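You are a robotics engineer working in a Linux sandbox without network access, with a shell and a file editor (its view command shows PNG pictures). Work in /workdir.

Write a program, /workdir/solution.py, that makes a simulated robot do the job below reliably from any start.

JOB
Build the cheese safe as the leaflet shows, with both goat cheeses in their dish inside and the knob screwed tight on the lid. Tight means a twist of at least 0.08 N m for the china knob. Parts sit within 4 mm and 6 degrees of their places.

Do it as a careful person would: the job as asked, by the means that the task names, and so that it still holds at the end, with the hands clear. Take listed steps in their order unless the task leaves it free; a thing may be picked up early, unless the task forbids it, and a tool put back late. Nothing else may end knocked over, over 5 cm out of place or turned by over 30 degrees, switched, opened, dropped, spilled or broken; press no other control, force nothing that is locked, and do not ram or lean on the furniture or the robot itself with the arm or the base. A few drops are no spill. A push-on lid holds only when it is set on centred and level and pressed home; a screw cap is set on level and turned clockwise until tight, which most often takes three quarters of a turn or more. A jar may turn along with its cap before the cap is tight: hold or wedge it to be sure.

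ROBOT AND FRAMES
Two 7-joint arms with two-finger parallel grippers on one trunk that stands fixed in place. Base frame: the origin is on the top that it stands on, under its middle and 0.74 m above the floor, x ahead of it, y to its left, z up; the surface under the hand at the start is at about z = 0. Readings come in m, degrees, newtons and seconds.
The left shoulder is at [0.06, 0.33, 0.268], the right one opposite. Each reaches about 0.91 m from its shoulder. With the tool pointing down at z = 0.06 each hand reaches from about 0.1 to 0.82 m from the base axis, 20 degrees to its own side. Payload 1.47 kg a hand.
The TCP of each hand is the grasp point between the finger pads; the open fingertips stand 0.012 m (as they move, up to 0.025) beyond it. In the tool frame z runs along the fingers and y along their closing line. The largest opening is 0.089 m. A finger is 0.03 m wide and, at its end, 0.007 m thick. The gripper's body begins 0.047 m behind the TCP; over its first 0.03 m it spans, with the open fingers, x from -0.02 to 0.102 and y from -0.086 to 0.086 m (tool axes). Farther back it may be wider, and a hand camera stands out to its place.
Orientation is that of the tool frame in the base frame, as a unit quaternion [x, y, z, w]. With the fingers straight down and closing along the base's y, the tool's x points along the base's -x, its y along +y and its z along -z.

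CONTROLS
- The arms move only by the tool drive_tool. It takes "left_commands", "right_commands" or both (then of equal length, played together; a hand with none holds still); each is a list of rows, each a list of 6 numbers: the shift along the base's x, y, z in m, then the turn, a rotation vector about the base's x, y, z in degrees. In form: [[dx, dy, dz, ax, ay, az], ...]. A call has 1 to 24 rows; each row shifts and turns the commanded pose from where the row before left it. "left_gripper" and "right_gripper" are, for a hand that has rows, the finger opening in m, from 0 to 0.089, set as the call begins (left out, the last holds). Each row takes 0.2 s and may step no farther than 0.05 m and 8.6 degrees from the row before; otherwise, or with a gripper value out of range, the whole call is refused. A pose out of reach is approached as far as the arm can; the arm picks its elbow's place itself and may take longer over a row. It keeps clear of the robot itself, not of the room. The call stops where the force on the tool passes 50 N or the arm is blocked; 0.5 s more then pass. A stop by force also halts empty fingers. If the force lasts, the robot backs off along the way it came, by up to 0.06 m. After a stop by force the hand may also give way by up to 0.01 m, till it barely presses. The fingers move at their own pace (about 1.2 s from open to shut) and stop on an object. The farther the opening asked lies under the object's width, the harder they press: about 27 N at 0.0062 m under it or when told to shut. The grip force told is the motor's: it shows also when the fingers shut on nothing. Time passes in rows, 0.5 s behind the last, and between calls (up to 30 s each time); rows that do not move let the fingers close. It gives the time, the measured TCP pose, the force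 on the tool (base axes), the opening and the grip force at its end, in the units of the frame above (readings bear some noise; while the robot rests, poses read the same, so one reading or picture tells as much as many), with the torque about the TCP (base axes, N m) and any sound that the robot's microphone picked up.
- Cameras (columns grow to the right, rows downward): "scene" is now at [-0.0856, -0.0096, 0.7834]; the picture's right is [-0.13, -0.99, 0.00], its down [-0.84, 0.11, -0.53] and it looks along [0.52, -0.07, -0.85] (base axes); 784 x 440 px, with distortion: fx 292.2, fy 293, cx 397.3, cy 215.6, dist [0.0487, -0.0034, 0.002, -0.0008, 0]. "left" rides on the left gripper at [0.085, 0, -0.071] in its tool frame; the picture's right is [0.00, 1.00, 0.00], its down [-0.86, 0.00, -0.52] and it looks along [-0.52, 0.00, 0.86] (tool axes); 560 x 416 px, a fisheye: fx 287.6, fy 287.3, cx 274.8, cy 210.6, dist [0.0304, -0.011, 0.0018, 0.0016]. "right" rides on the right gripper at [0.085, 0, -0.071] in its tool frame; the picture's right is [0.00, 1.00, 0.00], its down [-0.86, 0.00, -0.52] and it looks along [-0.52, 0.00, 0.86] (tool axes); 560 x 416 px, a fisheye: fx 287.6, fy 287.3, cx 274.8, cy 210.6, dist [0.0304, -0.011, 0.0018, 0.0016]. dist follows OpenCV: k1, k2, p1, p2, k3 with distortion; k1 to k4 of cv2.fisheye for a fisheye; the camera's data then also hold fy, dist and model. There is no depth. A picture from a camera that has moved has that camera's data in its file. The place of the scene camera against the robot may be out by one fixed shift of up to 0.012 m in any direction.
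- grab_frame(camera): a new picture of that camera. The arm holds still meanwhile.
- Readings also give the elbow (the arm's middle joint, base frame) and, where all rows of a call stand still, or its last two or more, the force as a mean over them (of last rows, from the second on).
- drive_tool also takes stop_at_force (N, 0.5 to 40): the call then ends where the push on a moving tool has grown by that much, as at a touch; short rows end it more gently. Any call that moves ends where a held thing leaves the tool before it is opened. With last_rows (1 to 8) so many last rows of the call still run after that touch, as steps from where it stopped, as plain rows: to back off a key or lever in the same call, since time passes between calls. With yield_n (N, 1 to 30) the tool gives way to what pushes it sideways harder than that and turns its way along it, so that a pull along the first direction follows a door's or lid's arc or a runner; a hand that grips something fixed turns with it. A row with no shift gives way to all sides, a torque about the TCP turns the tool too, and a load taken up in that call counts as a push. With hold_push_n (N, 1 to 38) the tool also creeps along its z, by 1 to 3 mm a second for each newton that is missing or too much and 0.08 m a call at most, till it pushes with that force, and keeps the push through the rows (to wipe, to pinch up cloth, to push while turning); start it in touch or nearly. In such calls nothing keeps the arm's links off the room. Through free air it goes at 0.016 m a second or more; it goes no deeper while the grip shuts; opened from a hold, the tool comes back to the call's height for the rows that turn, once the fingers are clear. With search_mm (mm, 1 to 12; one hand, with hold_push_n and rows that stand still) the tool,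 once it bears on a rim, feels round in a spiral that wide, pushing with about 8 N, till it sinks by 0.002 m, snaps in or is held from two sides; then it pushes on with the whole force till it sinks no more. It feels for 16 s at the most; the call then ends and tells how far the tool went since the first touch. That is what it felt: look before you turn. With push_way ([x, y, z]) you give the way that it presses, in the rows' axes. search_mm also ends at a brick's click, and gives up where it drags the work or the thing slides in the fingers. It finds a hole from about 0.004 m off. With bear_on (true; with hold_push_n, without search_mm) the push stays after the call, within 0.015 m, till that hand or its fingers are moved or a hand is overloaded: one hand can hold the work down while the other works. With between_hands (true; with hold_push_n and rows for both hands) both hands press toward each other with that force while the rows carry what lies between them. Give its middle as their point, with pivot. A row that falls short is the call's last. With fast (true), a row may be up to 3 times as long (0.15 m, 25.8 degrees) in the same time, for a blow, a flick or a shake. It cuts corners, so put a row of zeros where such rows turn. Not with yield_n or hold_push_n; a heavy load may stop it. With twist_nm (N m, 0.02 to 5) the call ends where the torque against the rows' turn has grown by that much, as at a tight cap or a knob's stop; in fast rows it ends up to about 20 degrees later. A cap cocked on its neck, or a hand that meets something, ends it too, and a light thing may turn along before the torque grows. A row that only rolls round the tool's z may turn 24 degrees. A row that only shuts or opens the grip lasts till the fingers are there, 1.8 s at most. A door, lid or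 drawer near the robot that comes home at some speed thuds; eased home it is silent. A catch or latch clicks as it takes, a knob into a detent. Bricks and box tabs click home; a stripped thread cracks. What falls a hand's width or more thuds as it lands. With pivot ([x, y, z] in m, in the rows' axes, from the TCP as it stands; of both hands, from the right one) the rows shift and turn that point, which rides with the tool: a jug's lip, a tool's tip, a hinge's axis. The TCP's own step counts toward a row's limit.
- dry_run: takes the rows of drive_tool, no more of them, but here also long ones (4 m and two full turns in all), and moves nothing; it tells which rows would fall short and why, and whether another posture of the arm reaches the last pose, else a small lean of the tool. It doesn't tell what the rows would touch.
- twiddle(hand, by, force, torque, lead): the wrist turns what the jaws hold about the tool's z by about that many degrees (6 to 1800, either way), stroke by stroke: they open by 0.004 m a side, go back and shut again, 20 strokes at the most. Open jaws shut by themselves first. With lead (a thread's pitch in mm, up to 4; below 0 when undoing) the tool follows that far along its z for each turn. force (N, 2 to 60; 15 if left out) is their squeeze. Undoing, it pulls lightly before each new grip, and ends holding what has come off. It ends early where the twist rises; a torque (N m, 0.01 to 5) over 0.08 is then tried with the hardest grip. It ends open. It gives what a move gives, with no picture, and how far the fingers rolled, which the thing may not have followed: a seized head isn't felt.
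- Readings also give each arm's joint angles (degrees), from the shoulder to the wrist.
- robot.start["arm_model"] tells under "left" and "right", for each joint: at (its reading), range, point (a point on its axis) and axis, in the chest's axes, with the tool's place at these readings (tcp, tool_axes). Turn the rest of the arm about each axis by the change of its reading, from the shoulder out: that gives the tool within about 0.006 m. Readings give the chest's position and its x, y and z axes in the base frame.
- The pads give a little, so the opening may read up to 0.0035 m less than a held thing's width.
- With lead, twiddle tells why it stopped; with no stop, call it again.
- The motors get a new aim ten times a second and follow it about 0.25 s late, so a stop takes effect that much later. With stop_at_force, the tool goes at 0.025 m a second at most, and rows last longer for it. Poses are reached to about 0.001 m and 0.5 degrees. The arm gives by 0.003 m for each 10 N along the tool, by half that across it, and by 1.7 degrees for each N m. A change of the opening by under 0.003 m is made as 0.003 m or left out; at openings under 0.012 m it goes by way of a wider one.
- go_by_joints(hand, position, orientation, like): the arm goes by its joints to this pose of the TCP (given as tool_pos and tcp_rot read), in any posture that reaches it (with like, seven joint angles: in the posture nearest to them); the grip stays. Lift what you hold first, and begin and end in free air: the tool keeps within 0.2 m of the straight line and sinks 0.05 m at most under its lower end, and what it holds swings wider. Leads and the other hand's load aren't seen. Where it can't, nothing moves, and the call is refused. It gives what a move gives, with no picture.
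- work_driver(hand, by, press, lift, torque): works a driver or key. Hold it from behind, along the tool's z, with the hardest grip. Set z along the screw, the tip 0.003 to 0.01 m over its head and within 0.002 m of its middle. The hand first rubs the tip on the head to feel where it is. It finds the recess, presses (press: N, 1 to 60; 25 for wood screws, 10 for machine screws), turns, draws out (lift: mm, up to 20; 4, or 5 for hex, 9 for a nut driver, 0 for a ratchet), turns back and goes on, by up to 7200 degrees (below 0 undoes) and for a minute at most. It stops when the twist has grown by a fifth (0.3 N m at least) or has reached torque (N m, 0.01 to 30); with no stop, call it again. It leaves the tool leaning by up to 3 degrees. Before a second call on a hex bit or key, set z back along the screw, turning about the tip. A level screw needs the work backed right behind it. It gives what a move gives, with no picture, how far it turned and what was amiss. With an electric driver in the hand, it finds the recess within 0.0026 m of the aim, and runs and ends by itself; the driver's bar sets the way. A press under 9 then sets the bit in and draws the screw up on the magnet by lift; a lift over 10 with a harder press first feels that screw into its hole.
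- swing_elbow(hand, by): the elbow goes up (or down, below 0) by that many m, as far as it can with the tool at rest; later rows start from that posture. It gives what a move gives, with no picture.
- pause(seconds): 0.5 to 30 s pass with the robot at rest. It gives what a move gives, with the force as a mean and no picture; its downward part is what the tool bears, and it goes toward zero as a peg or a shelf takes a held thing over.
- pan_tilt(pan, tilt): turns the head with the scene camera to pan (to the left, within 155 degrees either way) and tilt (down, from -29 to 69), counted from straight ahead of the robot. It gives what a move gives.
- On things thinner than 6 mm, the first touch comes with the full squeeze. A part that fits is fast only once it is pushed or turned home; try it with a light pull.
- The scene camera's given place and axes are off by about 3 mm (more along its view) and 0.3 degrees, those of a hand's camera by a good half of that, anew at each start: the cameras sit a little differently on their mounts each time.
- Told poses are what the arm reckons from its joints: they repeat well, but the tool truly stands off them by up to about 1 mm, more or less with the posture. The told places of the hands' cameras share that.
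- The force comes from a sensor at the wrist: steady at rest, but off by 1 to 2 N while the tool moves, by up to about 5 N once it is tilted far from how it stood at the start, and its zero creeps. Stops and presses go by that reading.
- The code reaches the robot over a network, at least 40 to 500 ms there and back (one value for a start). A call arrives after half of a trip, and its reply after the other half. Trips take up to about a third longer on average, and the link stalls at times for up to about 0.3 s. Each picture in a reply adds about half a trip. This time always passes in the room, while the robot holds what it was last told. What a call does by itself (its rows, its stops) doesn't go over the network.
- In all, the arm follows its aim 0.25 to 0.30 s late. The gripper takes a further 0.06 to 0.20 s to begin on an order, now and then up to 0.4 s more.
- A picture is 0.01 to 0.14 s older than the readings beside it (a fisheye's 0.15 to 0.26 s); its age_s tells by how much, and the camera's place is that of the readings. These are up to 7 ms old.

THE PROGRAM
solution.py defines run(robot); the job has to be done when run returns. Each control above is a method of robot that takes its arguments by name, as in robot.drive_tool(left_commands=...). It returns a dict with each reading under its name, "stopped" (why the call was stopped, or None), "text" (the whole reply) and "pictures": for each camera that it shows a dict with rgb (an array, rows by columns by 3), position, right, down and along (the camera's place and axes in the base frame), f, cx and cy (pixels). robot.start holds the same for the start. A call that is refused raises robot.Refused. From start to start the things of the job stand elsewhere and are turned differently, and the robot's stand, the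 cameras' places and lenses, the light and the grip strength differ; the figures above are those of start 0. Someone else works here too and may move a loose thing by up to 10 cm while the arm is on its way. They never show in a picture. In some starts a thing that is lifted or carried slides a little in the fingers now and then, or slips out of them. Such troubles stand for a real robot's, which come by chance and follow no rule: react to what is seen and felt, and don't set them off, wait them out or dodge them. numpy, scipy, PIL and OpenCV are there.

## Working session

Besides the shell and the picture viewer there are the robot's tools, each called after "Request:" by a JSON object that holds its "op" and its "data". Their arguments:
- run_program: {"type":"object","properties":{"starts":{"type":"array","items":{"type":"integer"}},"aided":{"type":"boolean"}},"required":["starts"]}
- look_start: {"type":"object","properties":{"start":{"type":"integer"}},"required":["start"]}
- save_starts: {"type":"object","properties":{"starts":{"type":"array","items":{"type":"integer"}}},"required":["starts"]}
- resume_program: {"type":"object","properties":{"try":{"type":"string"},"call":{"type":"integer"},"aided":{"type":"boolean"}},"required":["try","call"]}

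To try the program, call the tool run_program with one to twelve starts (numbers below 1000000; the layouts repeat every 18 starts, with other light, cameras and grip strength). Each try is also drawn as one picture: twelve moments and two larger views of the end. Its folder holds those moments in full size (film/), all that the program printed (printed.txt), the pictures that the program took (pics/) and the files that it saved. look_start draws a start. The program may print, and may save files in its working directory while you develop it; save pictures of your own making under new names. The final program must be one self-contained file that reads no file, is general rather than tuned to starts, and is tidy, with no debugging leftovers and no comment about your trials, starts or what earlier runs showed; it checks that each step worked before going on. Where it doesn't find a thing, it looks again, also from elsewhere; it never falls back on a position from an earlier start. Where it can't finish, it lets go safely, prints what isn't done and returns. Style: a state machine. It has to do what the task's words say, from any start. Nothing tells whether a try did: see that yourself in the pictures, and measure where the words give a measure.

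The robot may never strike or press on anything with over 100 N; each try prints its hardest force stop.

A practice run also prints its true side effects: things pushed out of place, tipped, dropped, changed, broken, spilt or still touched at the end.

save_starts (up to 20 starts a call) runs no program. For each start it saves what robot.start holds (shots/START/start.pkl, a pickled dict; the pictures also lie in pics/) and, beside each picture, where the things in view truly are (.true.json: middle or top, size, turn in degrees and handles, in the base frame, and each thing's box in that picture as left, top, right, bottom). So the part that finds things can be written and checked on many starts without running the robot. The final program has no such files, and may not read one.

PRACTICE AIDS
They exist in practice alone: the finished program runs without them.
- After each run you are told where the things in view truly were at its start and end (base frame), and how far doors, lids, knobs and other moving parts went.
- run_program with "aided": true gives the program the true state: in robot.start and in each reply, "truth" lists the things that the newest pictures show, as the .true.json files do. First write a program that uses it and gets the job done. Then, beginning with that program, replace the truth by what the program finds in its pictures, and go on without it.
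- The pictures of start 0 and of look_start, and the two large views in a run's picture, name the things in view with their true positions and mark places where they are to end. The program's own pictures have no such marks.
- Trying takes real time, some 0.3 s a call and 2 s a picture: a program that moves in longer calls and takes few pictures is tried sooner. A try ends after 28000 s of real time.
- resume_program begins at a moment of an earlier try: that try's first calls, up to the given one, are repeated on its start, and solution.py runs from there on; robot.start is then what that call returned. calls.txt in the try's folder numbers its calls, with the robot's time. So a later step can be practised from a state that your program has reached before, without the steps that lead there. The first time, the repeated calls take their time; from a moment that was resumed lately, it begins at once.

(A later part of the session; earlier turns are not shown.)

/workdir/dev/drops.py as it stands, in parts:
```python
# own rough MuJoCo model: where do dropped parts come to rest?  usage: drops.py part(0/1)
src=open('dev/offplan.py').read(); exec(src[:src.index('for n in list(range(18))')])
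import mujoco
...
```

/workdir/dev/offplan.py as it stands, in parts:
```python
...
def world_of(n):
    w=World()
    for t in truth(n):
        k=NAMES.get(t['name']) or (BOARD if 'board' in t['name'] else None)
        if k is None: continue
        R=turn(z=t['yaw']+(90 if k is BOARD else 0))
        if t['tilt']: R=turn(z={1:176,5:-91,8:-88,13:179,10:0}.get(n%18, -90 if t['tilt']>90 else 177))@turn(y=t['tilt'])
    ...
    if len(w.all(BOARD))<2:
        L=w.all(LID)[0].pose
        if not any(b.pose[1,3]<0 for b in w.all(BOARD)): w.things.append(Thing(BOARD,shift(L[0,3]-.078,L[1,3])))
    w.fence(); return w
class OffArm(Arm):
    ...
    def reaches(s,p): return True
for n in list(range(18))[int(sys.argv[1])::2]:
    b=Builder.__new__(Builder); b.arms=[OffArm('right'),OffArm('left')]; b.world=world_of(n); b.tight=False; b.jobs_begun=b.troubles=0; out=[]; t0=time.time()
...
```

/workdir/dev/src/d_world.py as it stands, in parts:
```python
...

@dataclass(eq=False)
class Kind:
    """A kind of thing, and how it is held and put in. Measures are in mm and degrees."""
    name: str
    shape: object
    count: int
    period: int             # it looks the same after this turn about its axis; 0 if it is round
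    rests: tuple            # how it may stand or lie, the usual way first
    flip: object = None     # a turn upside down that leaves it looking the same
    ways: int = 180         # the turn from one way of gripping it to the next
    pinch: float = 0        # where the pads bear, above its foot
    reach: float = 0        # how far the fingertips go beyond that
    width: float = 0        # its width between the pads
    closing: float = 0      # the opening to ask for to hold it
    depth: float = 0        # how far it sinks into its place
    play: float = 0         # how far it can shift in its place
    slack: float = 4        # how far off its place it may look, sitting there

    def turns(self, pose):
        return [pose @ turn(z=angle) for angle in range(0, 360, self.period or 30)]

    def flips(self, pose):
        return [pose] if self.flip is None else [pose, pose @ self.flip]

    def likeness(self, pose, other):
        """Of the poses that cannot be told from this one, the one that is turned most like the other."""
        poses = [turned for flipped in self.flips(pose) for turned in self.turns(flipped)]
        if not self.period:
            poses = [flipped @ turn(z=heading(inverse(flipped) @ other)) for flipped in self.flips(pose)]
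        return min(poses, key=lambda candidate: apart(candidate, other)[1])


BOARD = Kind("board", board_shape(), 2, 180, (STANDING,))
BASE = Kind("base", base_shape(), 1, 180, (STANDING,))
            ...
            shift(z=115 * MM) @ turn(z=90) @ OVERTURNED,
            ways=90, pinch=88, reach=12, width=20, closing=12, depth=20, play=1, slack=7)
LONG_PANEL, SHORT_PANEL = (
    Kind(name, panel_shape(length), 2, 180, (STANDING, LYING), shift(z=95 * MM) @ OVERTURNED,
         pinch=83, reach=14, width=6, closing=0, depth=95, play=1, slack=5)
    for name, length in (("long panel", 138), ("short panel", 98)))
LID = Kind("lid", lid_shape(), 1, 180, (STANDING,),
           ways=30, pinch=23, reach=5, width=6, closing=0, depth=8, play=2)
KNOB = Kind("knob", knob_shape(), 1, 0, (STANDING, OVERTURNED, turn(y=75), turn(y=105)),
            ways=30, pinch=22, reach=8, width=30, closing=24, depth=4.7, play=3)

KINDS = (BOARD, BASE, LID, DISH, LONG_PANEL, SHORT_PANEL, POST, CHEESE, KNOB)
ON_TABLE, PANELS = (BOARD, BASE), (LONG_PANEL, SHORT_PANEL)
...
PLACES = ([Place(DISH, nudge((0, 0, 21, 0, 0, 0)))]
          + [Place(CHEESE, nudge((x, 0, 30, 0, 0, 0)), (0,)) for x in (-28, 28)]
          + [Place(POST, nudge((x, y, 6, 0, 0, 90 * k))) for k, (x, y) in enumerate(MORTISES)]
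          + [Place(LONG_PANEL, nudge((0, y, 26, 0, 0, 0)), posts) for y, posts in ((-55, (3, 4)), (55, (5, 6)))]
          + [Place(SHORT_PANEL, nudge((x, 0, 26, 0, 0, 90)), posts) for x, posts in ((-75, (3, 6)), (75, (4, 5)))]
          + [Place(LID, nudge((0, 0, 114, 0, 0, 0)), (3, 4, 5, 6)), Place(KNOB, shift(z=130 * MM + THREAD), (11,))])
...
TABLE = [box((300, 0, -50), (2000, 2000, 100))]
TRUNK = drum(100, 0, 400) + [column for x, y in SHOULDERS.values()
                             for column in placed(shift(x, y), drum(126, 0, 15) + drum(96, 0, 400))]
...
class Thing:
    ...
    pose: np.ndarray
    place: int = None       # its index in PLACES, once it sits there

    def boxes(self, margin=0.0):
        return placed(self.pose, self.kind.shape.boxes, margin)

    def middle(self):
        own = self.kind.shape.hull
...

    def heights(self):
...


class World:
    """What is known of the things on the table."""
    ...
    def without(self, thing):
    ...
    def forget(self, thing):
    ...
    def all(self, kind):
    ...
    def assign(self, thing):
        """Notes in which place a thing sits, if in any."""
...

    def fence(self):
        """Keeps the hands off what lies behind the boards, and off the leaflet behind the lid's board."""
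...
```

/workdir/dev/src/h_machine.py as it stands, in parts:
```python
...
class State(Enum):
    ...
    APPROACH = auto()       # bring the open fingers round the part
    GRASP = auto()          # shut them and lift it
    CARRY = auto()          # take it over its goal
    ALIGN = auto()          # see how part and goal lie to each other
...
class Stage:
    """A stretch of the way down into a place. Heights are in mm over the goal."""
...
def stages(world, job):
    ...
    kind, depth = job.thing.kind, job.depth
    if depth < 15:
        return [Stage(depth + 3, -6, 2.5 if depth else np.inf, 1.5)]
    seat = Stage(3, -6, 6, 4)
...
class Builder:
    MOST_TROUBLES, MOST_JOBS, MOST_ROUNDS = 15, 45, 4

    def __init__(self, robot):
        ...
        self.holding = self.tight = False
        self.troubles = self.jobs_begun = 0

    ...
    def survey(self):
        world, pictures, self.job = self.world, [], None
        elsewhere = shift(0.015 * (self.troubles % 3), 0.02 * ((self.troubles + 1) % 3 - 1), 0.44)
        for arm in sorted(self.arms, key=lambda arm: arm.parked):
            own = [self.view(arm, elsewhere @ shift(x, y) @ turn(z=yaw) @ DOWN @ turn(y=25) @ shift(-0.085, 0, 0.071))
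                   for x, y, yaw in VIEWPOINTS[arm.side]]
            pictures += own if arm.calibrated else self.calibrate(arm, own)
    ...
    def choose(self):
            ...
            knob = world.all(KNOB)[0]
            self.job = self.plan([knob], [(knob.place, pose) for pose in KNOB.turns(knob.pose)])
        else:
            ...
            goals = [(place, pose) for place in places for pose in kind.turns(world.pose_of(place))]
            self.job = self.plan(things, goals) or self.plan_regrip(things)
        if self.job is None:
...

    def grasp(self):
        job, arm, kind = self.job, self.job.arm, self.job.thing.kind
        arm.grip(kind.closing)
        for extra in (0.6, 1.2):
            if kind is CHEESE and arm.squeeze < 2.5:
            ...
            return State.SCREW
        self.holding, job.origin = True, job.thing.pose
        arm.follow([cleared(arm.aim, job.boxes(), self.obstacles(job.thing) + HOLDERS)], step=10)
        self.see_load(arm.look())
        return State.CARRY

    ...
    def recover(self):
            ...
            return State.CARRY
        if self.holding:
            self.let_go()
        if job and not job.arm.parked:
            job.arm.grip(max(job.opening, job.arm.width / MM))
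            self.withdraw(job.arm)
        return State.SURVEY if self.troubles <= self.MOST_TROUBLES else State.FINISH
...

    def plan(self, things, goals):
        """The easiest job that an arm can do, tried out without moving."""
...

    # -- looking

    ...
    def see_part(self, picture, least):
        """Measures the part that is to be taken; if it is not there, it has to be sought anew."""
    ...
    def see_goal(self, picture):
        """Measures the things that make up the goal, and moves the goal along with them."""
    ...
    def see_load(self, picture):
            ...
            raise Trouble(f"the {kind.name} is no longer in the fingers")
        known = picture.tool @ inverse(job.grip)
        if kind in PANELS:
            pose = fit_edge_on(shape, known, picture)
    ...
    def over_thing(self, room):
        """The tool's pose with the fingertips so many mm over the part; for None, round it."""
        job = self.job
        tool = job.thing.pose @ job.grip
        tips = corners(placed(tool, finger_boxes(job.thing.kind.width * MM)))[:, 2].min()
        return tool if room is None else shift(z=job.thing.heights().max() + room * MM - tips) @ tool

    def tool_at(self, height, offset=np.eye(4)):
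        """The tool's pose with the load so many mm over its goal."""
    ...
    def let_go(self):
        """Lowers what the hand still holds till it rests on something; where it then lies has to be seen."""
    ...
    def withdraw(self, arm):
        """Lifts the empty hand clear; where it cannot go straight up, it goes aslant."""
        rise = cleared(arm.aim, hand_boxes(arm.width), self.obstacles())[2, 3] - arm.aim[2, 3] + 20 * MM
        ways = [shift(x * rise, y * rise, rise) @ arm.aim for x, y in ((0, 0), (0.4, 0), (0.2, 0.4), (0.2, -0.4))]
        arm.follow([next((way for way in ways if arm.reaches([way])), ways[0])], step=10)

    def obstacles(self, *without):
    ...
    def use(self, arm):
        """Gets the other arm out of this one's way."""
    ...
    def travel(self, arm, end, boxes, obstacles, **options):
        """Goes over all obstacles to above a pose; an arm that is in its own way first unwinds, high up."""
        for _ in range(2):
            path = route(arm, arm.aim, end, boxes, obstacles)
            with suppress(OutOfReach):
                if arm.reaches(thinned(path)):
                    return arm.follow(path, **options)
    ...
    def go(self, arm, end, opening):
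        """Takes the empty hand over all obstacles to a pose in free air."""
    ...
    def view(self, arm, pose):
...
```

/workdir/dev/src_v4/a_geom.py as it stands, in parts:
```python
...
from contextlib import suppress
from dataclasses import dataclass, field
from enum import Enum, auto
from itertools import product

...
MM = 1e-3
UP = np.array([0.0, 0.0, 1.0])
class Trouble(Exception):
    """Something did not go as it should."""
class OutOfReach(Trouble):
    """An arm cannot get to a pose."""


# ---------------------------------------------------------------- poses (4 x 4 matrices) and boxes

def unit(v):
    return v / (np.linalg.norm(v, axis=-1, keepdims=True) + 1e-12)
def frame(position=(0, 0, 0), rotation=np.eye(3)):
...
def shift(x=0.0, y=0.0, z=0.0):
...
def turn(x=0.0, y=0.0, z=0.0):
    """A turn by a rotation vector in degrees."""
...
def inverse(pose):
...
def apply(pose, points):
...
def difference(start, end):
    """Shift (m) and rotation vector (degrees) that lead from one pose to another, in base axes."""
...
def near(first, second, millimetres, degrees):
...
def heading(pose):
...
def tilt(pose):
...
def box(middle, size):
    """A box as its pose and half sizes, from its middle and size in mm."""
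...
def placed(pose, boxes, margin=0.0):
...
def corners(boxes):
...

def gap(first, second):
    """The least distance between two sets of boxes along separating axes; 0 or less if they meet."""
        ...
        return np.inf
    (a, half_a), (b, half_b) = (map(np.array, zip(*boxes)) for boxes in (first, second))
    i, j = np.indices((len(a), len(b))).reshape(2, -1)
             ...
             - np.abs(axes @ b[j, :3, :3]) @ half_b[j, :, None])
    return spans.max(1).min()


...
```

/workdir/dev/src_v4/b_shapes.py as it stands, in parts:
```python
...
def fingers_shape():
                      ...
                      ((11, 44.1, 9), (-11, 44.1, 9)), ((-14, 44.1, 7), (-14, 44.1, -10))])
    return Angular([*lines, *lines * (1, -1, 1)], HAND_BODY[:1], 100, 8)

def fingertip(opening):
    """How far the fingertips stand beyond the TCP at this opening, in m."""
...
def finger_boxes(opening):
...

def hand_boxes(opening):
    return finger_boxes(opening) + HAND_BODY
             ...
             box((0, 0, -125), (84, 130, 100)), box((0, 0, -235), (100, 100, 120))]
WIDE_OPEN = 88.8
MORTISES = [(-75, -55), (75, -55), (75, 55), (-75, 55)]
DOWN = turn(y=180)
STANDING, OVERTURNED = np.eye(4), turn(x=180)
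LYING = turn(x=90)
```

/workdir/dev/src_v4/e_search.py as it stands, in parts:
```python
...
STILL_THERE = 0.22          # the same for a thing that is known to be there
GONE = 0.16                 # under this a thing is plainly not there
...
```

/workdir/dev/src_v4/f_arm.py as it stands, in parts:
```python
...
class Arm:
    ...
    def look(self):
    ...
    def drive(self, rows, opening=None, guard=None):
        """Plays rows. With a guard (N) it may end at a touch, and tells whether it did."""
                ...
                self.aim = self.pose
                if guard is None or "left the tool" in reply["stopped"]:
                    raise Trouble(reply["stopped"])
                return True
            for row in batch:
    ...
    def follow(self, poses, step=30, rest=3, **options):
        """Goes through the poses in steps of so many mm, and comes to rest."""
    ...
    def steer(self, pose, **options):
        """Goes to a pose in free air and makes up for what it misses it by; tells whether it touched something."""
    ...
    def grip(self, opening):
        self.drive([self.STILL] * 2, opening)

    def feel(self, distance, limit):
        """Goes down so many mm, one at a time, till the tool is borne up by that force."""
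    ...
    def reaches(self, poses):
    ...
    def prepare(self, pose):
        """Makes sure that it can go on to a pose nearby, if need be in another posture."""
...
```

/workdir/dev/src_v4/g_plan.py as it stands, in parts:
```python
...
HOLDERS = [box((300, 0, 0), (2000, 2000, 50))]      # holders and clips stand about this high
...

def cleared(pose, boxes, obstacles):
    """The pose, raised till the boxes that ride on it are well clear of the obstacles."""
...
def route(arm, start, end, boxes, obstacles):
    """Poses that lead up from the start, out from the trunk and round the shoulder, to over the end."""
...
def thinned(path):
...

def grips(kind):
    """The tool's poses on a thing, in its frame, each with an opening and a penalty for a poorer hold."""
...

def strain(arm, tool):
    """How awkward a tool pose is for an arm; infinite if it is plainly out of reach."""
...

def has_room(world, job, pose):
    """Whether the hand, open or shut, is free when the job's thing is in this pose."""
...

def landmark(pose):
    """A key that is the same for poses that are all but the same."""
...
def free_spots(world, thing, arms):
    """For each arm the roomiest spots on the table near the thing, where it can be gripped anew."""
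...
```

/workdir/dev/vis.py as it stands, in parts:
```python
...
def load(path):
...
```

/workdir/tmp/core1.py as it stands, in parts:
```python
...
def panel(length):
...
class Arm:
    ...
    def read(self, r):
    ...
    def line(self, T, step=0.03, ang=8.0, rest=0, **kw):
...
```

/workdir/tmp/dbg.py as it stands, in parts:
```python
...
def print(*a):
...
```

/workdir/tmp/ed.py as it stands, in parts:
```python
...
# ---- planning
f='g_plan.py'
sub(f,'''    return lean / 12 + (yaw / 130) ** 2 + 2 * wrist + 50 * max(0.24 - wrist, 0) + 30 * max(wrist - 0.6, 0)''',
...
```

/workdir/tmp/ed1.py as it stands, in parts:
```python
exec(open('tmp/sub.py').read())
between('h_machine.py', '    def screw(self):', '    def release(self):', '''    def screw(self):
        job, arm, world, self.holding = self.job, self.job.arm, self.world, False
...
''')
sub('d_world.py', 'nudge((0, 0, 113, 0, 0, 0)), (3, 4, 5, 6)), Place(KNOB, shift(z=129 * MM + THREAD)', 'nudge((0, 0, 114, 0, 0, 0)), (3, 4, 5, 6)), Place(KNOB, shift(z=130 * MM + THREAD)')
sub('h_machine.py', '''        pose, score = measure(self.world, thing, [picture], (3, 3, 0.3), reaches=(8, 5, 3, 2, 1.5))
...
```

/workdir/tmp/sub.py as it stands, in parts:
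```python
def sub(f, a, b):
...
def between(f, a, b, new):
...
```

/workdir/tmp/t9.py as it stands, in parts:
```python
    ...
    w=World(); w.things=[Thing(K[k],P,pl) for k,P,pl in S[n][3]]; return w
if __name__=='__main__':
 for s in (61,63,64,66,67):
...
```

View /workdir/tmp/m.png

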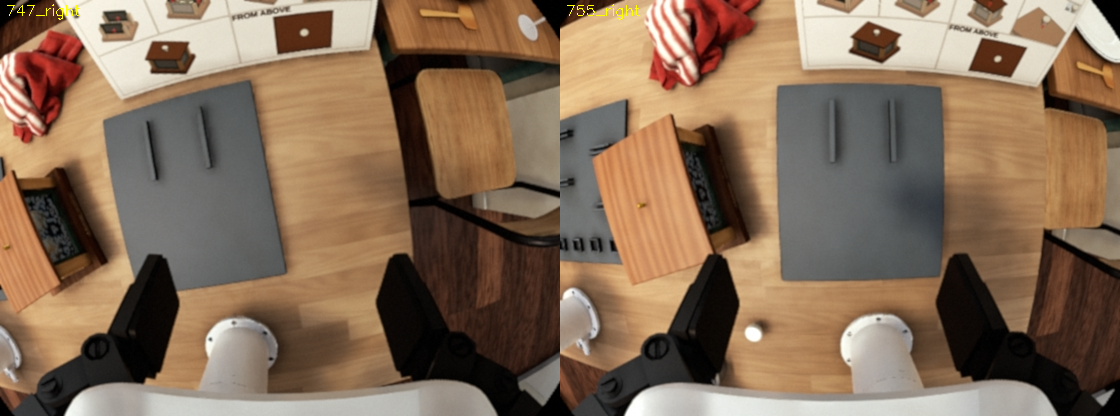

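```bash
cd /workdir; cat > tmp/ed2.py <<'EOF'
exec(open('tmp/sub.py').read())
# geometry
sub('a_geom.py','from dataclasses import dataclass, field\nfrom enum import Enum, auto\nfrom itertools import product','from dataclasses import dataclass, field, replace\nfrom enum import Enum, auto\nfrom heapq import heapify, heappop, heappush\nfrom itertools import count, islice, product')
sub('a_geom.py','''    """An arm cannot get to a pose."""
''','''    """An arm cannot get to a pose."""


class Slipped(Trouble):
    """Something that both fingers touched has left them."""
''')
between('a_geom.py','def gap(first, second):','    (a, half_a)','''def gaps(first, second):
    """For each pair of boxes their distance along a separating axis; 0 or less if they meet."""
''')
sub('a_geom.py','''    return spans.max(1).min()
''','''    return spans.max(1).ravel()


def gap(first, second):
    return gaps(first, second).min() if first and second else np.inf
''')
sub('b_shapes.py','HAND_BODY[:1], 100, 8)','body_boxes(0)[:1], 100, 8)')
between('b_shapes.py','def hand_boxes(opening):','WIDE_OPEN =','''def body_boxes(opening):
    """Palm, camera, the gripper's body and the wrist, in the tool's frame."""
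    return [box((0, 0, -62), (44, max(opening / MM + 84, 112), 30)), box((62, 0, -85), (84, 50, 76)),
            box((0, 0, -125), (84, 130, 100)), box((0, 0, -235), (100, 100, 120))]


def hand_boxes(opening):
    return finger_boxes(opening) + body_boxes(opening)


# What holds a panel, a post and the lid on their boards, as it stands on the table.
CLIP = [box((0, y, 20), (60, 4, 20)) for y in (-5.5, 5.5)]
SOCKET = [placed(turn(z=angle), [box((12.3, 0, 15.5), (3.4, 28, 11))])[0] for angle in (0, 90, 180, 270)]
RAILS = [box((x, 0, 16), (10, 100, 12)) for x in (-45, 45)]

''')
# world
sub('d_world.py','''    slack: float = 4        # how far off its place it may look, sitting there
''','''    slack: float = 4        # how far off its place it may look, sitting there
    aslant: float = 180     # how far the hand may lean on it for putting it in
    holder: list = ()       # what holds it on its board
''')
sub('d_world.py','depth=20, play=1, slack=7)','depth=20, play=1, slack=7, holder=SOCKET)')
sub('d_world.py','depth=95, play=1, slack=5)','depth=95, play=1, slack=5, aslant=30, holder=CLIP)')
sub('d_world.py','depth=8, play=2)','depth=8, play=2, holder=RAILS)')
sub('d_world.py','depth=4.7, play=3)','depth=4.7, play=3, aslant=0)')
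sub('d_world.py','''    place: int = None       # its index in PLACES, once it sits there

    def boxes(self, margin=0.0):
        return placed(self.pose, self.kind.shape.boxes, margin)
''','''    place: int = None       # its index in PLACES, once it sits there
    holders: tuple = ()     # the boxes of the empty holders on a board

    def boxes(self, margin=0.0):
        return placed(self.pose, [*self.kind.shape.boxes, *self.holders], margin)
''')
sub('d_world.py','''    def fence(self):''','''    def note_holder(self, thing):
        """A part that is taken off a board, standing, leaves its holder there."""
        footing = shift(*thing.middle()[:2]) @ turn(z=heading(thing.pose))
        for board in self.all(BOARD):
            if abs(thing.pose[2, 2]) > 0.999 and gap(placed(footing, thing.kind.holder), board.boxes()[:1]) < MM:
                board.holders += tuple(placed(inverse(board.pose) @ footing, thing.kind.holder))

    def fence(self):''')
# arm
sub('f_arm.py','''                if guard is None or "left the tool" in reply["stopped"]:
                    raise Trouble(reply["stopped"])
''','''                if "left the tool" in reply["stopped"]:
                    raise Slipped(reply["stopped"])
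                if guard is None:
                    raise Trouble(reply["stopped"])
''')
sub('f_arm.py','''        self.drive([self.STILL] * 2, opening)
''','''        for _ in range(2):
            with suppress(Slipped):
                return self.drive([self.STILL] * 2, opening)
''')
# planning
between('g_plan.py','@dataclass\nclass Job:','def cleared(','''@dataclass
class Job:
    """What a hand is to do with one thing."""
    thing: Thing
    pose: np.ndarray        # the thing's pose; of those that look the same, the one that goes with the grip
    way: list               # the tool's poses from where it comes to the thing till it shuts on it
    grip: np.ndarray        # the tool's pose in the thing's frame once it holds it
    opening: float          # how many mm the fingers are open on the way to it and from it
    penalty: float          # how much poorer this hold is than the best
    deed: Enum = None       # the state that does the work, if the thing is not to be gripped
    arm: Arm = None
    goal: np.ndarray = None
    place: int = None       # None where the thing is only set down
    depth: float = 0        # how many mm it sinks in at the goal
    rounds: int = 0         # how often it has failed to go in
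    origin: np.ndarray = None       # where the thing was taken from, as long as it may be put back there

    def tools(self):
        """The way, following the thing as it was last seen."""
        return [self.thing.pose @ inverse(self.pose) @ tool for tool in self.way]

    def boxes(self):
        """The hand with its load, in the tool's frame."""
        return hand_boxes(self.opening * MM) + placed(inverse(self.grip), self.thing.kind.shape.boxes)


def backed_off(tool, rise):
    """A tool's pose, raised by a way that is square to the fingers' closing line."""
    way = UP - tool[2, 1] * tool[:3, 1]
    return shift(*way * rise / max(way[2], 0.2)) @ tool


''')
between('g_plan.py','def grips(kind):','def strain(','''def grips(thing, exact=False):
    """The ways of gripping a thing as it is; with exact, only those that serve for putting it in."""
    kind = thing.kind
    holds = ((0, 0, kind.reach, 18), (1, 7, 4, 18), (1, -7, 4, 18), (2, 0, kind.reach, 9), (3, 0, 0, 18),
             (3, 7, 0, 18), (3, -7, 0, 18), (4, 0, 1, 8))
    for yaw, pitch, (penalty, aside, reach, spare) in product(range(0, 360, kind.ways), range(-150, 151, 15), holds):
        if not exact or (abs(pitch) <= kind.aslant and (kind.aslant or not aside)):
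            grip = (shift(z=kind.pinch * MM) @ turn(z=yaw) @ DOWN @ turn(y=pitch)
                    @ shift(aside * MM, 0, reach * MM - fingertip(kind.width * MM)))
            for pose in kind.flips(thing.pose):
                yield Job(thing, pose, [pose @ grip], grip, kind.width + spare, penalty)


''')
between('g_plan.py','def has_room(','def landmark(','''def has_room(world, job, tools, pose):
    """Whether the hand, open or shut, is free in these poses, with the job's thing in that one."""
    kind, opening = job.thing.kind, job.opening * MM
    others = world.boxes(job.thing) + TABLE + TRUNK + world.keep_out
    fingers = finger_boxes(opening) + finger_boxes(kind.width * MM)
    return all(gap(placed(tool, fingers), others) > 1.4 * MM
               and gap(placed(tool, body_boxes(opening)), others + placed(pose, kind.shape.boxes)) > 6 * MM
               for tool in tools)


def can_take(world, job):
    return has_room(world, job, job.way + [backed_off(job.way[0], rise) for rise in (0.03, 0.07)], job.pose)


def can_put(world, job):
    """Whether there is room at the goal; a thing that is only set down needs some for itself."""
    room = gap(placed(job.goal, job.thing.kind.shape.boxes), world.boxes(job.thing) + TRUNK + world.keep_out)
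    return (job.place is not None or room > 12 * MM) and has_room(world, job, [job.goal @ job.grip], job.goal)


def jobs(world, arms, holds, goals=None):
    """The holds that an arm can take, and bring to one of the goals if there are any; the easiest first."""
    order = count()
    queue = [(hold.penalty + max(strain(arm, tool) for tool in hold.way), next(order), replace(hold, arm=arm))
             for arm, hold in product(arms, holds)]
    heapify(queue)
    while queue and queue[0][0] < np.inf:
        cost, _, job = heappop(queue)
        if not (can_take if job.goal is None else can_put)(world, job):
            continue
        if goals is None or job.goal is not None:
            yield job
            continue
        for place, goal in goals:
            onward = replace(job, goal=goal, place=place, depth=0 if place is None else job.thing.kind.depth)
            heappush(queue, (cost + strain(job.arm, goal @ job.grip), next(order), onward))


''')
open('dev/src/gz_fallen.py','w').write('''# ---------------------------------------------------------------- a panel that has fallen over
#
# Lying flat it is too wide for the fingers. Where there is room under an edge, a finger scoops it up.
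# Else it is dragged to the side of a board or of the base, and is rolled up against that till it stands.

SCOOP_OPENING, DRAG_OPENING = 32, 76
DRAG_STEP, DRAG_TURN = 12 * MM, 7.5


def sides(panel):
    """Frames on a panel's four edges, each with z up the panel, and its height and width from there."""
    length = np.ptp(panel.kind.shape.hull[:, 0])
    for k, (height, width) in enumerate(2 * [(0.095, length), (length, 0.095)]):
        yield shift(z=0.0475) @ turn(y=90 * k) @ shift(z=-height / 2), height, width


def scoops(panel):
    """The ways of raising a leaning panel on one pad, about its lower edge, till the fingers can shut on it."""
    half, tip = SCOOP_OPENING / 2 * MM, fingertip(SCOOP_OPENING * MM)
    for own, height, width in sides(panel):
        hinge = panel.pose @ own
        hinge = hinge @ turn(z=180 * (hinge[2, 1] < 0))
        lean = np.degrees(np.arctan2(hinge[2, 1], hinge[2, 2]))
        if abs(hinge[2, 0]) > 0.45 or lean > 95:
            continue
        spots = np.linspace(-1, 1, 5) * (width / 2 - 15 * MM)
        for final, depth, along, yaw in product(np.unique(np.minimum(lean, (30, 45, 55))), (14, 9, 5), spots, (0, 180)):
            raised = hinge @ turn(x=final - lean)
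            end = raised @ shift(along, 0, height - 14 * MM + tip) @ turn(z=yaw) @ DOWN
            pad = apply(raised, np.array([along, -half, height + (depth - 14) * MM]))
            rim = [apply(hinge @ turn(x=angle - lean), np.array([along, -3 * MM, height]))
                   for angle in np.arange(lean, final + np.degrees((half - 3 * MM) / height), -8)]
            way = [shift(*point - pad) @ end for point in [point - 3 * MM * raised[:3, 1] for point in rim[:1]] + rim]
            penalty = (14 - depth) / 3 + abs(along) / 0.02 + 3 * (final < min(lean, 45))
            if gap(placed((way + [end])[0], finger_boxes(2 * half)), panel.boxes()) > MM:
                for pose in panel.kind.flips(panel.pose):
                    grip = inverse(raised @ inverse(hinge) @ pose) @ end
                    yield Job(panel, pose, way + [end], grip, SCOOP_OPENING, penalty)


def footprint(panel):
    """The frame on the table under a panel's middle, with x along its length once it lies flat."""
    normal = panel.pose[:3, 1] * np.sign(panel.pose[2, 1])
    levelled = turn(*unit(np.cross(normal, UP)) * np.degrees(np.arccos(min(normal[2], 1)))) @ panel.pose
    return shift(*panel.middle()[:2]) @ turn(z=heading(levelled))


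def berths(world, panel):
    """The spots where a panel can lie against a wall: its footprint, and its hinge (y off the wall) and height."""
    for thing, k in product(world.all(BOARD) + world.all(BASE), range(4)):
        half = thing.kind.shape.hull.max(0)
        wall = shift(*thing.pose[:2, 3]) @ turn(z=heading(thing.pose) + 90 * k) @ shift(y=half[1 - k % 2])
        for x in apply(inverse(wall), panel.middle())[0] + np.arange(-1, 1, 0.02):
            for quarter, (_, height, _) in enumerate(islice(sides(panel), 2)):
                if abs(x) < half[k % 2] - 30 * MM:
                    yield wall @ shift(x, height / 2) @ turn(z=90 * quarter), wall @ shift(x), height


def roll(height, angle):
    """Where a fingertip is from a panel's hinge, out and up, as it rolls the panel up by this angle."""
    cos, sin = np.cos(np.radians(angle)), np.sin(np.radians(angle))
    return np.array([height * cos + 5.3 * MM * sin, height * sin])


def erections(world, arms, panel, hinge, height):
    """The ways of rolling a panel up that lies in a berth, if a hand can then take it."""
    own = next(own for own, tall, _ in sides(panel) if np.isclose(tall, height))
    standing = Thing(panel.kind, hinge @ shift(y=4 * MM) @ inverse(own))
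    for yaw in (0, 180) if any(jobs(world.without(panel), arms, grips(standing))) else ():
        spots = [roll(height + 10 * MM, 0)] + [roll(height, angle) for angle in (30, 60, 90)]
        way = [hinge @ shift(0, out + 5 * MM, up + 2.5 * MM + fingertip(0)) @ turn(z=yaw) @ DOWN for out, up in spots]
        yield Job(panel, panel.pose, way, np.eye(4), 0, 0, State.ERECT)


def slides(world, panel, ends):
    """Paths of footprints that lead a panel over the table to one of the ends, the shortest first.

    It keeps off all things, save that it may slide off those that it lies on.
    """
    start, others = footprint(panel), world.boxes(panel) + TRUNK + world.keep_out
    length = np.ptp(panel.kind.shape.hull[:, 0]) / MM
    outline = [box((0, 0, 0), (length, 95, 2000)), box((0, 0, 565), (130, 130, 1000))]

    def pose_at(x, y, turns):
        return shift(x * DRAG_STEP, y * DRAG_STEP) @ start @ turn(z=turns * DRAG_TURN)

    def cell_of(x, y, turns):
        return round(x), round(y), round(turns) % round(180 / DRAG_TURN)

    gates = {}
    for end in ends:
        gate = difference(start, shift(*end[1][:3, 1] * DRAG_STEP) @ end[0])
        gates.setdefault(cell_of(*gate[:2] / DRAG_STEP, gate[5] / DRAG_TURN), end)
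    order, done, rooms = count(), set(), {}
    queue = [(0, next(order), [(0, 0, 0)], -np.inf)]
    while queue:
        cost, _, path, need = heappop(queue)
        cell, pose = cell_of(*path[-1]), pose_at(*path[-1])
        if cell in done or not (0.05 < pose[0, 3] < 0.6 and abs(pose[1, 3]) < 0.55):
            continue
        if cell not in rooms:
            rooms[cell] = gaps(placed(pose, outline), others)
        if (rooms[cell] < need).any():
            continue
        done.add(cell)
        if cell in gates:
            yield [pose_at(*point) for point in path], gates[cell]
        need = np.minimum(np.maximum(need, rooms[cell] - 2 * MM), 2 * MM)
        for step in product((-1, 0, 1), repeat=3):
            point = tuple(np.add(path[-1], step))
            if any(step[:2]) and cell_of(*point) not in done:
                heappush(queue, (cost + np.hypot(*step[:2]) + 0.4 * abs(step[2]), next(order), path + [point], need))


def drags(world, arms, panel):
    """The ways of dragging a panel to the nearest berth in which it can be rolled up, or a part of the way."""
    others, start, ends = world.without(panel), footprint(panel), []
    for spot, hinge, height in berths(world, panel):
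        lying = Thing(panel.kind, spot @ shift(0, 0.0475, 3 * MM) @ LYING)
        if gap(lying.boxes(), others.boxes() + TRUNK + world.keep_out) > -MM:
            ends.append((spot, hinge, height, lying))
    normal = panel.pose[:3, 1] * np.sign(panel.pose[2, 1])
    downhill = np.degrees(np.arctan2(normal[1], normal[0])) - heading(start)
    yaws = np.arange(0, 360, 90) if normal[2] > 0.9995 else downhill + np.array([0, 180])
    tips = panel.middle()[2] + (3 * MM + 15 * MM * np.hypot(*normal[:2])) / normal[2] + 3 * MM
    for path, (spot, hinge, height, lying) in slides(world, panel, ends):
        if any(jobs(others, arms, erections(others, arms, lying, hinge, height))):
            path.append(BOARD.likeness(spot, path[-1]))
            for yaw, stop in product(yaws, range(len(path), min(len(path) - 1, 3), -3)):
                way = [pose @ shift(z=tips + fingertip(DRAG_OPENING * MM)) @ turn(z=yaw) @ DOWN for pose in path[:stop]]
                yield Job(panel, panel.pose, way, np.eye(4), DRAG_OPENING, len(path) - stop, State.DRAG)
            return


def rescues(world, arms, panel):
    """What can be done with a panel that no hand can grip: roll it up if it lies in a berth, else drag it."""
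    here = footprint(panel)
    if panel.heights().max() < 10 * MM:
        for spot, hinge, height in berths(world, panel):
            if near(BOARD.likeness(spot, here), here, 10, 6):
                yield list(erections(world, arms, panel, hinge, height))
    if panel.middle()[2] < 50 * MM and abs(panel.pose[2, 1]) > 0.6:
        yield list(drags(world, arms, panel))


''')
# machine
sub('h_machine.py','''    GRASP = auto()          # shut them and lift it
''','''    DRAG = auto()           # slide a fallen panel along the table
    ERECT = auto()          # roll a fallen panel up till it stands
    GRASP = auto()          # shut the fingers and lift the part
''')
sub('h_machine.py','''    if depth < 15:
''','''    if kind in PANELS and not depth:
        return [Stage(12, -20, np.inf, 5)]
    if depth < 15:
''')
sub('h_machine.py','MOST_TROUBLES, MOST_JOBS, MOST_ROUNDS = 15, 45, 4','MOST_TROUBLES, MOST_JOBS, MOST_ROUNDS, MOST_SURVEYS = 15, 45, 4, 4')
sub('h_machine.py','self.troubles = self.jobs_begun = 0','self.troubles = self.jobs_begun = self.idle_surveys = 0')
sub('h_machine.py','''        world, pictures, self.job = self.world, [], None
''','''        world, pictures, self.job = self.world, [], None
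        self.idle_surveys += 1
        if self.idle_surveys > self.MOST_SURVEYS:
            return State.FINISH
''')
sub('h_machine.py','self.job = self.plan([knob], [(knob.place','self.job = self.plan(list(grips(knob, exact=True)), [(knob.place')
between('h_machine.py','            self.job = self.plan(things, goals) or','    def grasp(self):','''            holds = [hold for thing in things for hold in grips(thing, exact=True)]
            self.job = self.plan(holds, goals) or self.plan_regrip(things) or self.plan_rescue(things)
        if self.job is None:
            raise Trouble("neither hand can get at the next part")
        self.job.thing.pose, self.idle_surveys = self.job.pose, 0
        return State.APPROACH

    def approach(self):
        job, arm, thing = self.job, self.job.arm, self.job.thing
        if thing.kind is LID:       # once it is in the hand it hides its place
            self.see_goal(self.view(arm, self.tool_at(110)))
        self.go(arm, self.over_thing(50), job.opening)
        self.see_part(arm.look(), STILL_THERE)
        if not near(thing.pose, job.pose, 15, 15):
            return State.CHOOSE
        arm.prepare(job.tools()[0])
        for room, least in ((6, STILL_THERE), (None, GONE)):
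            if arm.steer(self.over_thing(room), step=4, guard=5):
                raise Trouble(f"the hand touched something on its way to the {thing.kind.name}")
            self.see_part(arm.look(), least)
        return job.deed or State.GRASP

    def drag(self):
        job, arm = self.job, self.job.arm
        free, lowest, jams = arm.lift, 3 * MM + fingertip(job.opening * MM), 0
        self.world.forget(job.thing)
        for tool in job.way:
            with suppress(Slipped):
                height = arm.aim[2, 3] + MM * (arm.lift > free + 7)
                jams += arm.follow([shift(z=height - tool[2, 3]) @ tool], step=6, rest=2, guard=8)
                arm.feel((arm.aim[2, 3] - lowest) / MM, free + 3)
                if jams > 1 or arm.lift < free + 1.5:
                    break
        self.withdraw(arm)
        return State.SURVEY

    def erect(self):
        arm, (first, *_, last) = self.job.arm, self.job.way
        axes = np.array([unit((first - last)[:3, 3] * (1, 1, 0)), UP])
        height = (last - first)[2, 3]
        self.world.forget(self.job.thing)
        if not arm.follow([shift(*-30 * MM * axes[0]) @ arm.aim], step=2, guard=1.5):
            raise Trouble("the panel does not come up against its wall")
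        # Only a fingertip that is all but on the table keeps its hold on the edge.
        arm.follow([shift(*2 * MM * axes[0]) @ arm.aim])
        arm.feel(6, arm.lift + 1.5)
        arm.follow([shift(z=MM) @ arm.aim])
        arm.follow([shift(*-4 * MM * axes[0]) @ arm.aim])
        low = arm.pose[2, 3]
        for angle in range(10, 91, 10):
            if angle <= 50:
                slope = np.degrees(np.arcsin((arm.pose[2, 3] - low) / height))
                hinge = frame(arm.pose[:3, 3] - roll(height, slope) @ axes, first[:3, :3])
            way = [shift(*roll(height - 2.5 * MM, slope) @ axes) @ hinge for slope in (angle - 5, angle)]
            if arm.follow(way, rest=2, guard=12):
                break
        self.withdraw(arm)
        return State.SURVEY

''')
sub('h_machine.py','''        arm.grip(kind.closing)
        for extra''','''        way = job.tools()
        if arm.follow(way, step=4, rest=2, guard=6):
            raise Trouble(f"the hand touched something at the {kind.name}")
        job.thing.pose = way[-1] @ inverse(job.grip)
        arm.grip(kind.closing)
        for extra''')
sub('h_machine.py','''        self.holding, job.origin = True, job.thing.pose
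''','''        self.holding, job.origin = True, job.thing.pose
        way = [cleared(arm.aim, job.boxes(), self.obstacles(job.thing) + HOLDERS)]
        self.world.note_holder(job.thing)
''')
sub('h_machine.py','''        arm.follow([cleared(arm.aim, job.boxes(), self.obstacles(job.thing) + HOLDERS)], step=10)
''','''        arm.follow(way, step=10)
''')
sub('h_machine.py','''        way = [cleared(arm.aim, job.boxes(), self.obstacles(job.thing) + HOLDERS)]
        self.world.note_holder(job.thing)
        arm.follow(way, step=10)
''','''        self.world.note_holder(job.thing)
        arm.follow([cleared(arm.aim, job.boxes(), self.obstacles(job.thing) + HOLDERS)], step=10)
''')
sub('h_machine.py','''        if self.holding:
            self.let_go()
        if job and''','''        if self.holding:
            self.let_go()
        elif job and len(job.way) > 1:
            job.arm.beyond.append(job.way[0])
        if job and''')
between('h_machine.py','    def plan(self, things, goals):','    # -- looking','''    def plan(self, holds, goals=None):
        """The easiest job that an arm can do, tried out without moving."""
        arms = list(self.arms)
        while first := next(jobs(self.world, arms, holds, goals), None):
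            arm, beyond = first.arm, set()
            arms.remove(arm)
            self.use(arm)
            for job in jobs(self.world, [arm], holds, goals):
                pick, put = job.way[0], job.goal @ job.grip if goals else job.way[-1]
                if len(beyond) > 15:
                    break
                if beyond & {landmark(pick), landmark(put)}:
                    continue
                there = thinned(route(arm, arm.aim, pick, hand_boxes(job.opening * MM), self.obstacles()))
                onward = route(arm, job.way[-1], put, job.boxes(), self.obstacles(job.thing)) if goals else job.way
                if not arm.reaches(there + [pick]):
                    beyond.add(landmark(pick))
                elif not arm.reaches(there + [pick] + thinned(onward) + [put]):
                    beyond.add(landmark(put))
                else:
                    return job
        return None

    def plan_regrip(self, things):
        """A job that sets a thing down where it can be gripped better: standing if possible, else on its side."""
        for thing, rest in product(things, (STANDING, turn(y=90))):
            rest = shift(z=-Thing(thing.kind, rest).heights().min()) @ rest
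            goals = [(None, shift(x, y) @ turn(z=yaw) @ rest @ turn(z=spin))
                     for x, y in free_spots(self.world, thing, self.arms) for yaw in range(0, 360, 30)
                     for spin in (range(0, 360, thing.kind.ways) if tilt(rest) > 1 else (0,))]
            job = self.plan([*grips(thing), *(scoops(thing) if thing.kind in PANELS else ())], goals)
            if job:
                return job
        return None

    def plan_rescue(self, things):
        """A job that brings a fallen panel nearer to standing."""
        offers = (holds for thing in things if thing.kind in PANELS for holds in rescues(self.world, self.arms, thing))
        return next(filter(None, map(self.plan, offers)), None)

''')
sub('h_machine.py','''        known = picture.tool @ inverse(job.grip)
''','''        if kind in PANELS and not job.depth:    # it settles in the fingers as it is set down
            return
        known = picture.tool @ inverse(job.grip)
''')
sub('h_machine.py','''        tool = job.thing.pose @ job.grip
        tips = corners(placed(tool, finger_boxes(job.thing.kind.width * MM)))[:, 2].min()
        return tool if room is None else shift(z=job.thing.heights().max() + room * MM - tips) @ tool
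''','''        tool = job.tools()[0]
        tips = corners(placed(tool, finger_boxes(job.thing.kind.width * MM)))[:, 2].min()
        return tool if room is None else backed_off(tool, max(job.thing.heights().max() + room * MM - tips, 0))
''')
sub('h_machine.py','''        ways = [shift(x * rise, y * rise, rise) @ arm.aim for x, y in ((0, 0), (0.4, 0), (0.2, 0.4), (0.2, -0.4))]
        arm.follow([next((way for way in ways if arm.reaches([way])), ways[0])], step=10)
''','''        ways = [shift(x * rise, y * rise) @ backed_off(arm.aim, rise)
                for x, y in ((0, 0), (0.4, 0), (0.2, 0.4), (0.2, -0.4))]
        way = next((way for way in ways if arm.reaches([way])), ways[0])
        for _ in range(2):
            with suppress(Slipped):
                return arm.follow([way], step=10)
''')
EOF
python tmp/ed2.py; grep -n "count" dev/src/*.py | grep -v "kind.count\|^dev/src/gz" | head -30
```

```text
dev/src/a_geom.py:11:from itertools import count, islice, product
dev/src/b_shapes.py:7:def circle(radius, x=0, count=48):
dev/src/b_shapes.py:8:    angles = np.linspace(0, 2 * np.pi, count, endpoint=False)
dev/src/b_shapes.py:31:            count = max(least, int(np.linalg.norm(end - start) / spacing) - 1)
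dev/src/b_shapes.py:32:            points += list(np.linspace(start, end, count + 2)[1:-1] * MM)
dev/src/b_shapes.py:33:            tangents += [unit(end - start)] * count
dev/src/c_vision.py:94:    axes), so that the ends of a thing count as much as its long sides.
dev/src/c_vision.py:230:    def guesses(self, shape, rest, period, count):
dev/src/c_vision.py:252:        for _ in range(count):
dev/src/d_world.py:8:    count: int
dev/src/d_world.py:131:        """Where a place is, going by the things that hold a part there; posts count so many mm over its foot."""
dev/src/e_search.py:4:SEEN = 0.33                 # the least at which it counts as found
dev/src/f_arm.py:66:            count = int(np.ceil(max(distance / (step * MM), angle / 8.4) - 1e-3))
dev/src/f_arm.py:67:            rows += [difference(start, end) / max(count, 1)] * count
dev/src/g_plan.py:55:        count = np.ceil(max(length / 0.04, (abs(bearing + yaw) + np.linalg.norm(lean)) / 13) - 1e-3)
dev/src/g_plan.py:56:        line += list(np.linspace(first, second, int(count) + 1)[1:])
dev/src/g_plan.py:115:    order = count()
dev/src/h_machine.py:62:        return [turn(z=angle) @ shift(spacing * np.sqrt(count)) @ turn(z=-angle)
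dev/src/h_machine.py:63:                for count, angle in enumerate(137.5 * np.arange(9) + 60 * job.rounds)]
```

```bash
cd /workdir; cat > tmp/ed3.py <<'EOF'
exec(open('tmp/sub.py').read())
sub('a_geom.py','import count, islice','import count as counter, islice')
sub('g_plan.py','order = count()','order = counter()')
sub('gz_fallen.py','rooms = count(),','rooms = counter(),')
sub('gz_fallen.py','roll(height + 10 * MM, 0)','roll(height + 17 * MM, 0)')
EOF
python tmp/ed3.py; cat > dev/offdrop.py <<'EOF'
# offline planner coverage on modelled drops: offdrop.py part kinds [index...]
src=open('dev/offplan.py').read(); exec(src[:src.index('for n in list(range(18))')])
K={k.name:k for k in KINDS}
D=pickle.load(open('tmp/drops%s.pkl'%sys.argv[1],'rb')); only=[int(a) for a in sys.argv[3:]]
def scene(i):
    n,things,k,P,fix=D[i]; w0=world_of(n); w=World(); w.things=[Thing(K[a],p,pl) for a,p,pl in things]; w.keep_out=w0.keep_out
    for t in w0.things:
        if t.kind.holder and not any(o.kind is t.kind and np.linalg.norm(o.middle()-t.middle())<.002 for o in w.things): w.note_holder(t)
    t=Thing(K[k],P); w.things.append(t); w.assign(t)
    return n,w,t
def describe(t):
    s=np.degrees(np.arccos(min(1,abs(t.pose[2,1])))) if t.kind in PANELS else tilt(t.pose)
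    return '%s s%d z%d-%d %s'%(t.kind.name[:5],s,t.heights().min()*1000,t.heights().max()*1000,(t.middle()[:2]*1000).round().astype(int))
if __name__=='__main__':
  ok=tot=0
  for i in range(len(D)):
    if not any(s in D[i][2] for s in sys.argv[2].split(',')) or (only and i not in only): continue
    n,w,t=scene(i)
    if t.place is not None or (abs(t.pose[2,2])>.9995 and t.heights().min()<.012 and not only): continue
    b=Builder.__new__(Builder); b.arms=[OffArm('right'),OffArm('left')]; b.world=w; b.tight=False; b.jobs_begun=b.troubles=0; out=[]; t0=time.time(); d=describe(t); tot+=1
    while t.place is None and len(out)<8:
        try: b.choose()
        except Trouble as e: out.append('FAIL'); break
        j=b.job; th=j.thing; lean=180-tilt(j.way[0])
        if j.deed is State.DRAG:
            th.pose=frame((*j.way[-1][:2,3],0),(j.way[-1]@inverse(j.way[0])@footprint(th))[:3,:3])@shift(0,.0475,.003)@LYING; out.append('drag%d%s'%(len(j.way),'' if j.penalty==0 else '-'))
        elif j.deed is State.ERECT:
            h=(j.way[-1]-j.way[0])[2,3]; own=next(o for o,tall,_ in sides(th) if abs(tall-h)<.001); th.pose=frame((*j.way[-1][:2,3],0),(j.way[-1]@DOWN)[:3,:3])@inverse(own); out.append('erect%d'%(h*1000))
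        else:
            th.pose=j.goal; w.assign(th)
            if th is t: out.append(('scoop%d/%d'%(lean,len(j.way)) if j.opening==32 and t.kind in PANELS else 'grip%d'%lean)+('*' if j.place is None else ''))
    ok+=t.place is not None
    print(i,'L%d'%n,d,' '.join(out),'%.0fs'%(time.time()-t0),flush=True)
  print('ok',ok,'of',tot)
EOF
sed -i 's/w.things.append(Thing(BOARD,shift(L\[0,3\]-.078,L\[1,3\])))/w.things.append(Thing(BOARD,shift(L[0,3]-.078,L[1,3])))/' dev/offplan.py
(OMP_NUM_THREADS=1 timeout 500 python dev/offplan.py 0 > tmp/o0.txt 2>&1 &  OMP_NUM_THREADS=1 timeout 500 python dev/offplan.py 1 > tmp/o1.txt 2>&1; wait); cat tmp/o0.txt tmp/o1.txt
```

```text
0 Dr Cr Cr Pl Pr Pl Pr Ll Ll Sr Sr Lr Kl 16s
2 Dr Cr Cr(14,14,y193) Pl Pl Pl Pl Ll Ll Sl Sl Lr Kl 14s
4 Dl Cr(14,14,y183) Cr(29,29,y181) Pl Pr Pl(14,14,y220) Pl(14,14,y197) Ll Ll Sl Sl Lr Kl 18s
6 Dr Cr Cr(14,14,y165) Pl Pl Pr Pl(14,14,y284) Ll Ll Sr Sl Lr Kl 15s
8 Dr Cr(25,0,y167) Cr(29,29,y184) Pl Pl Pl Pl Ll Ll Sl Sl Lr Kl 18s
10 Dr Cr Cr Pl Pl Pr Pl(14,14,y281) Ll Ll Sr Sl Lr Kl(59,29,y190)* Kr* Kl(59,29,y130)* Kr 37s
12 Dr Cr(23,44,y190) Cr(47,29,y116) Pl Pl Pl(14,14,y200) Pl(14,14,y181) Ll Ll Sl Sl Lr Kr(29,29,y151)* Kr 29s
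14 Dr Cr Cr(29,29,y166) Pl Pl(14,14,y180) Pl(14,14,y160) Pl(14,14,y199) Ll Ll Sl Sl Lr Kr 14s
16 Dr Cr Cr Pl Pl Pr Pl(14,14,y193) Ll Ll Sl Sr Lr Kl 13s
1 Dr Cr Cr(26,44,y202) Pl Pl Pl(14,14,y199) Pl(14,14,y180) Ll Ll Sl Sl Lr Kl 19s
3 Dr Cr Cr(29,29,y307) Pl Pl Pl Pl Ll Ll Sl Sl Lr Kr 20s
5 Dr Cr Cr(25,0,y192) Pl Pl Pl Pl Ll Ll Sl Sl Lr Kl 16s
7 Dr Cr Cr(29,29,y183) Pl Pl(14,14,y176) Pr Pl(14,14,y16) Ll Ll Sl Sl Lr Kr(29,29,y166)* Kr 19s
9 Dl Cr Cr(14,14,y169) Pr Pr Pl(14,14,y131) Pl(14,14,y197) Ll Ll Sl Sl Lr Kr(29,29,y232)* Kr 20s
11 Dr Cr Cr(14,14,y193) Pl Pl Pl Pl Ll Ll Sl Sl Lr Kl 16s
13 Dr Cr Cr(15,29,y183) Pl Pl Pl Pl Ll Ll Sl Sl Lr Kr 15s
15 Dr Cr Cr(14,14,y182) Pl Pl Pl(14,14,y200) Pl(14,14,y180) Ll Ll Sl Sl Lr Kr(29,29,y168)* Kr 18s
17 Dr Cr Cr(14,14,y192) Pl Pr Pr Pl Ll Ll Sl Sr Lr Kl 13s
```

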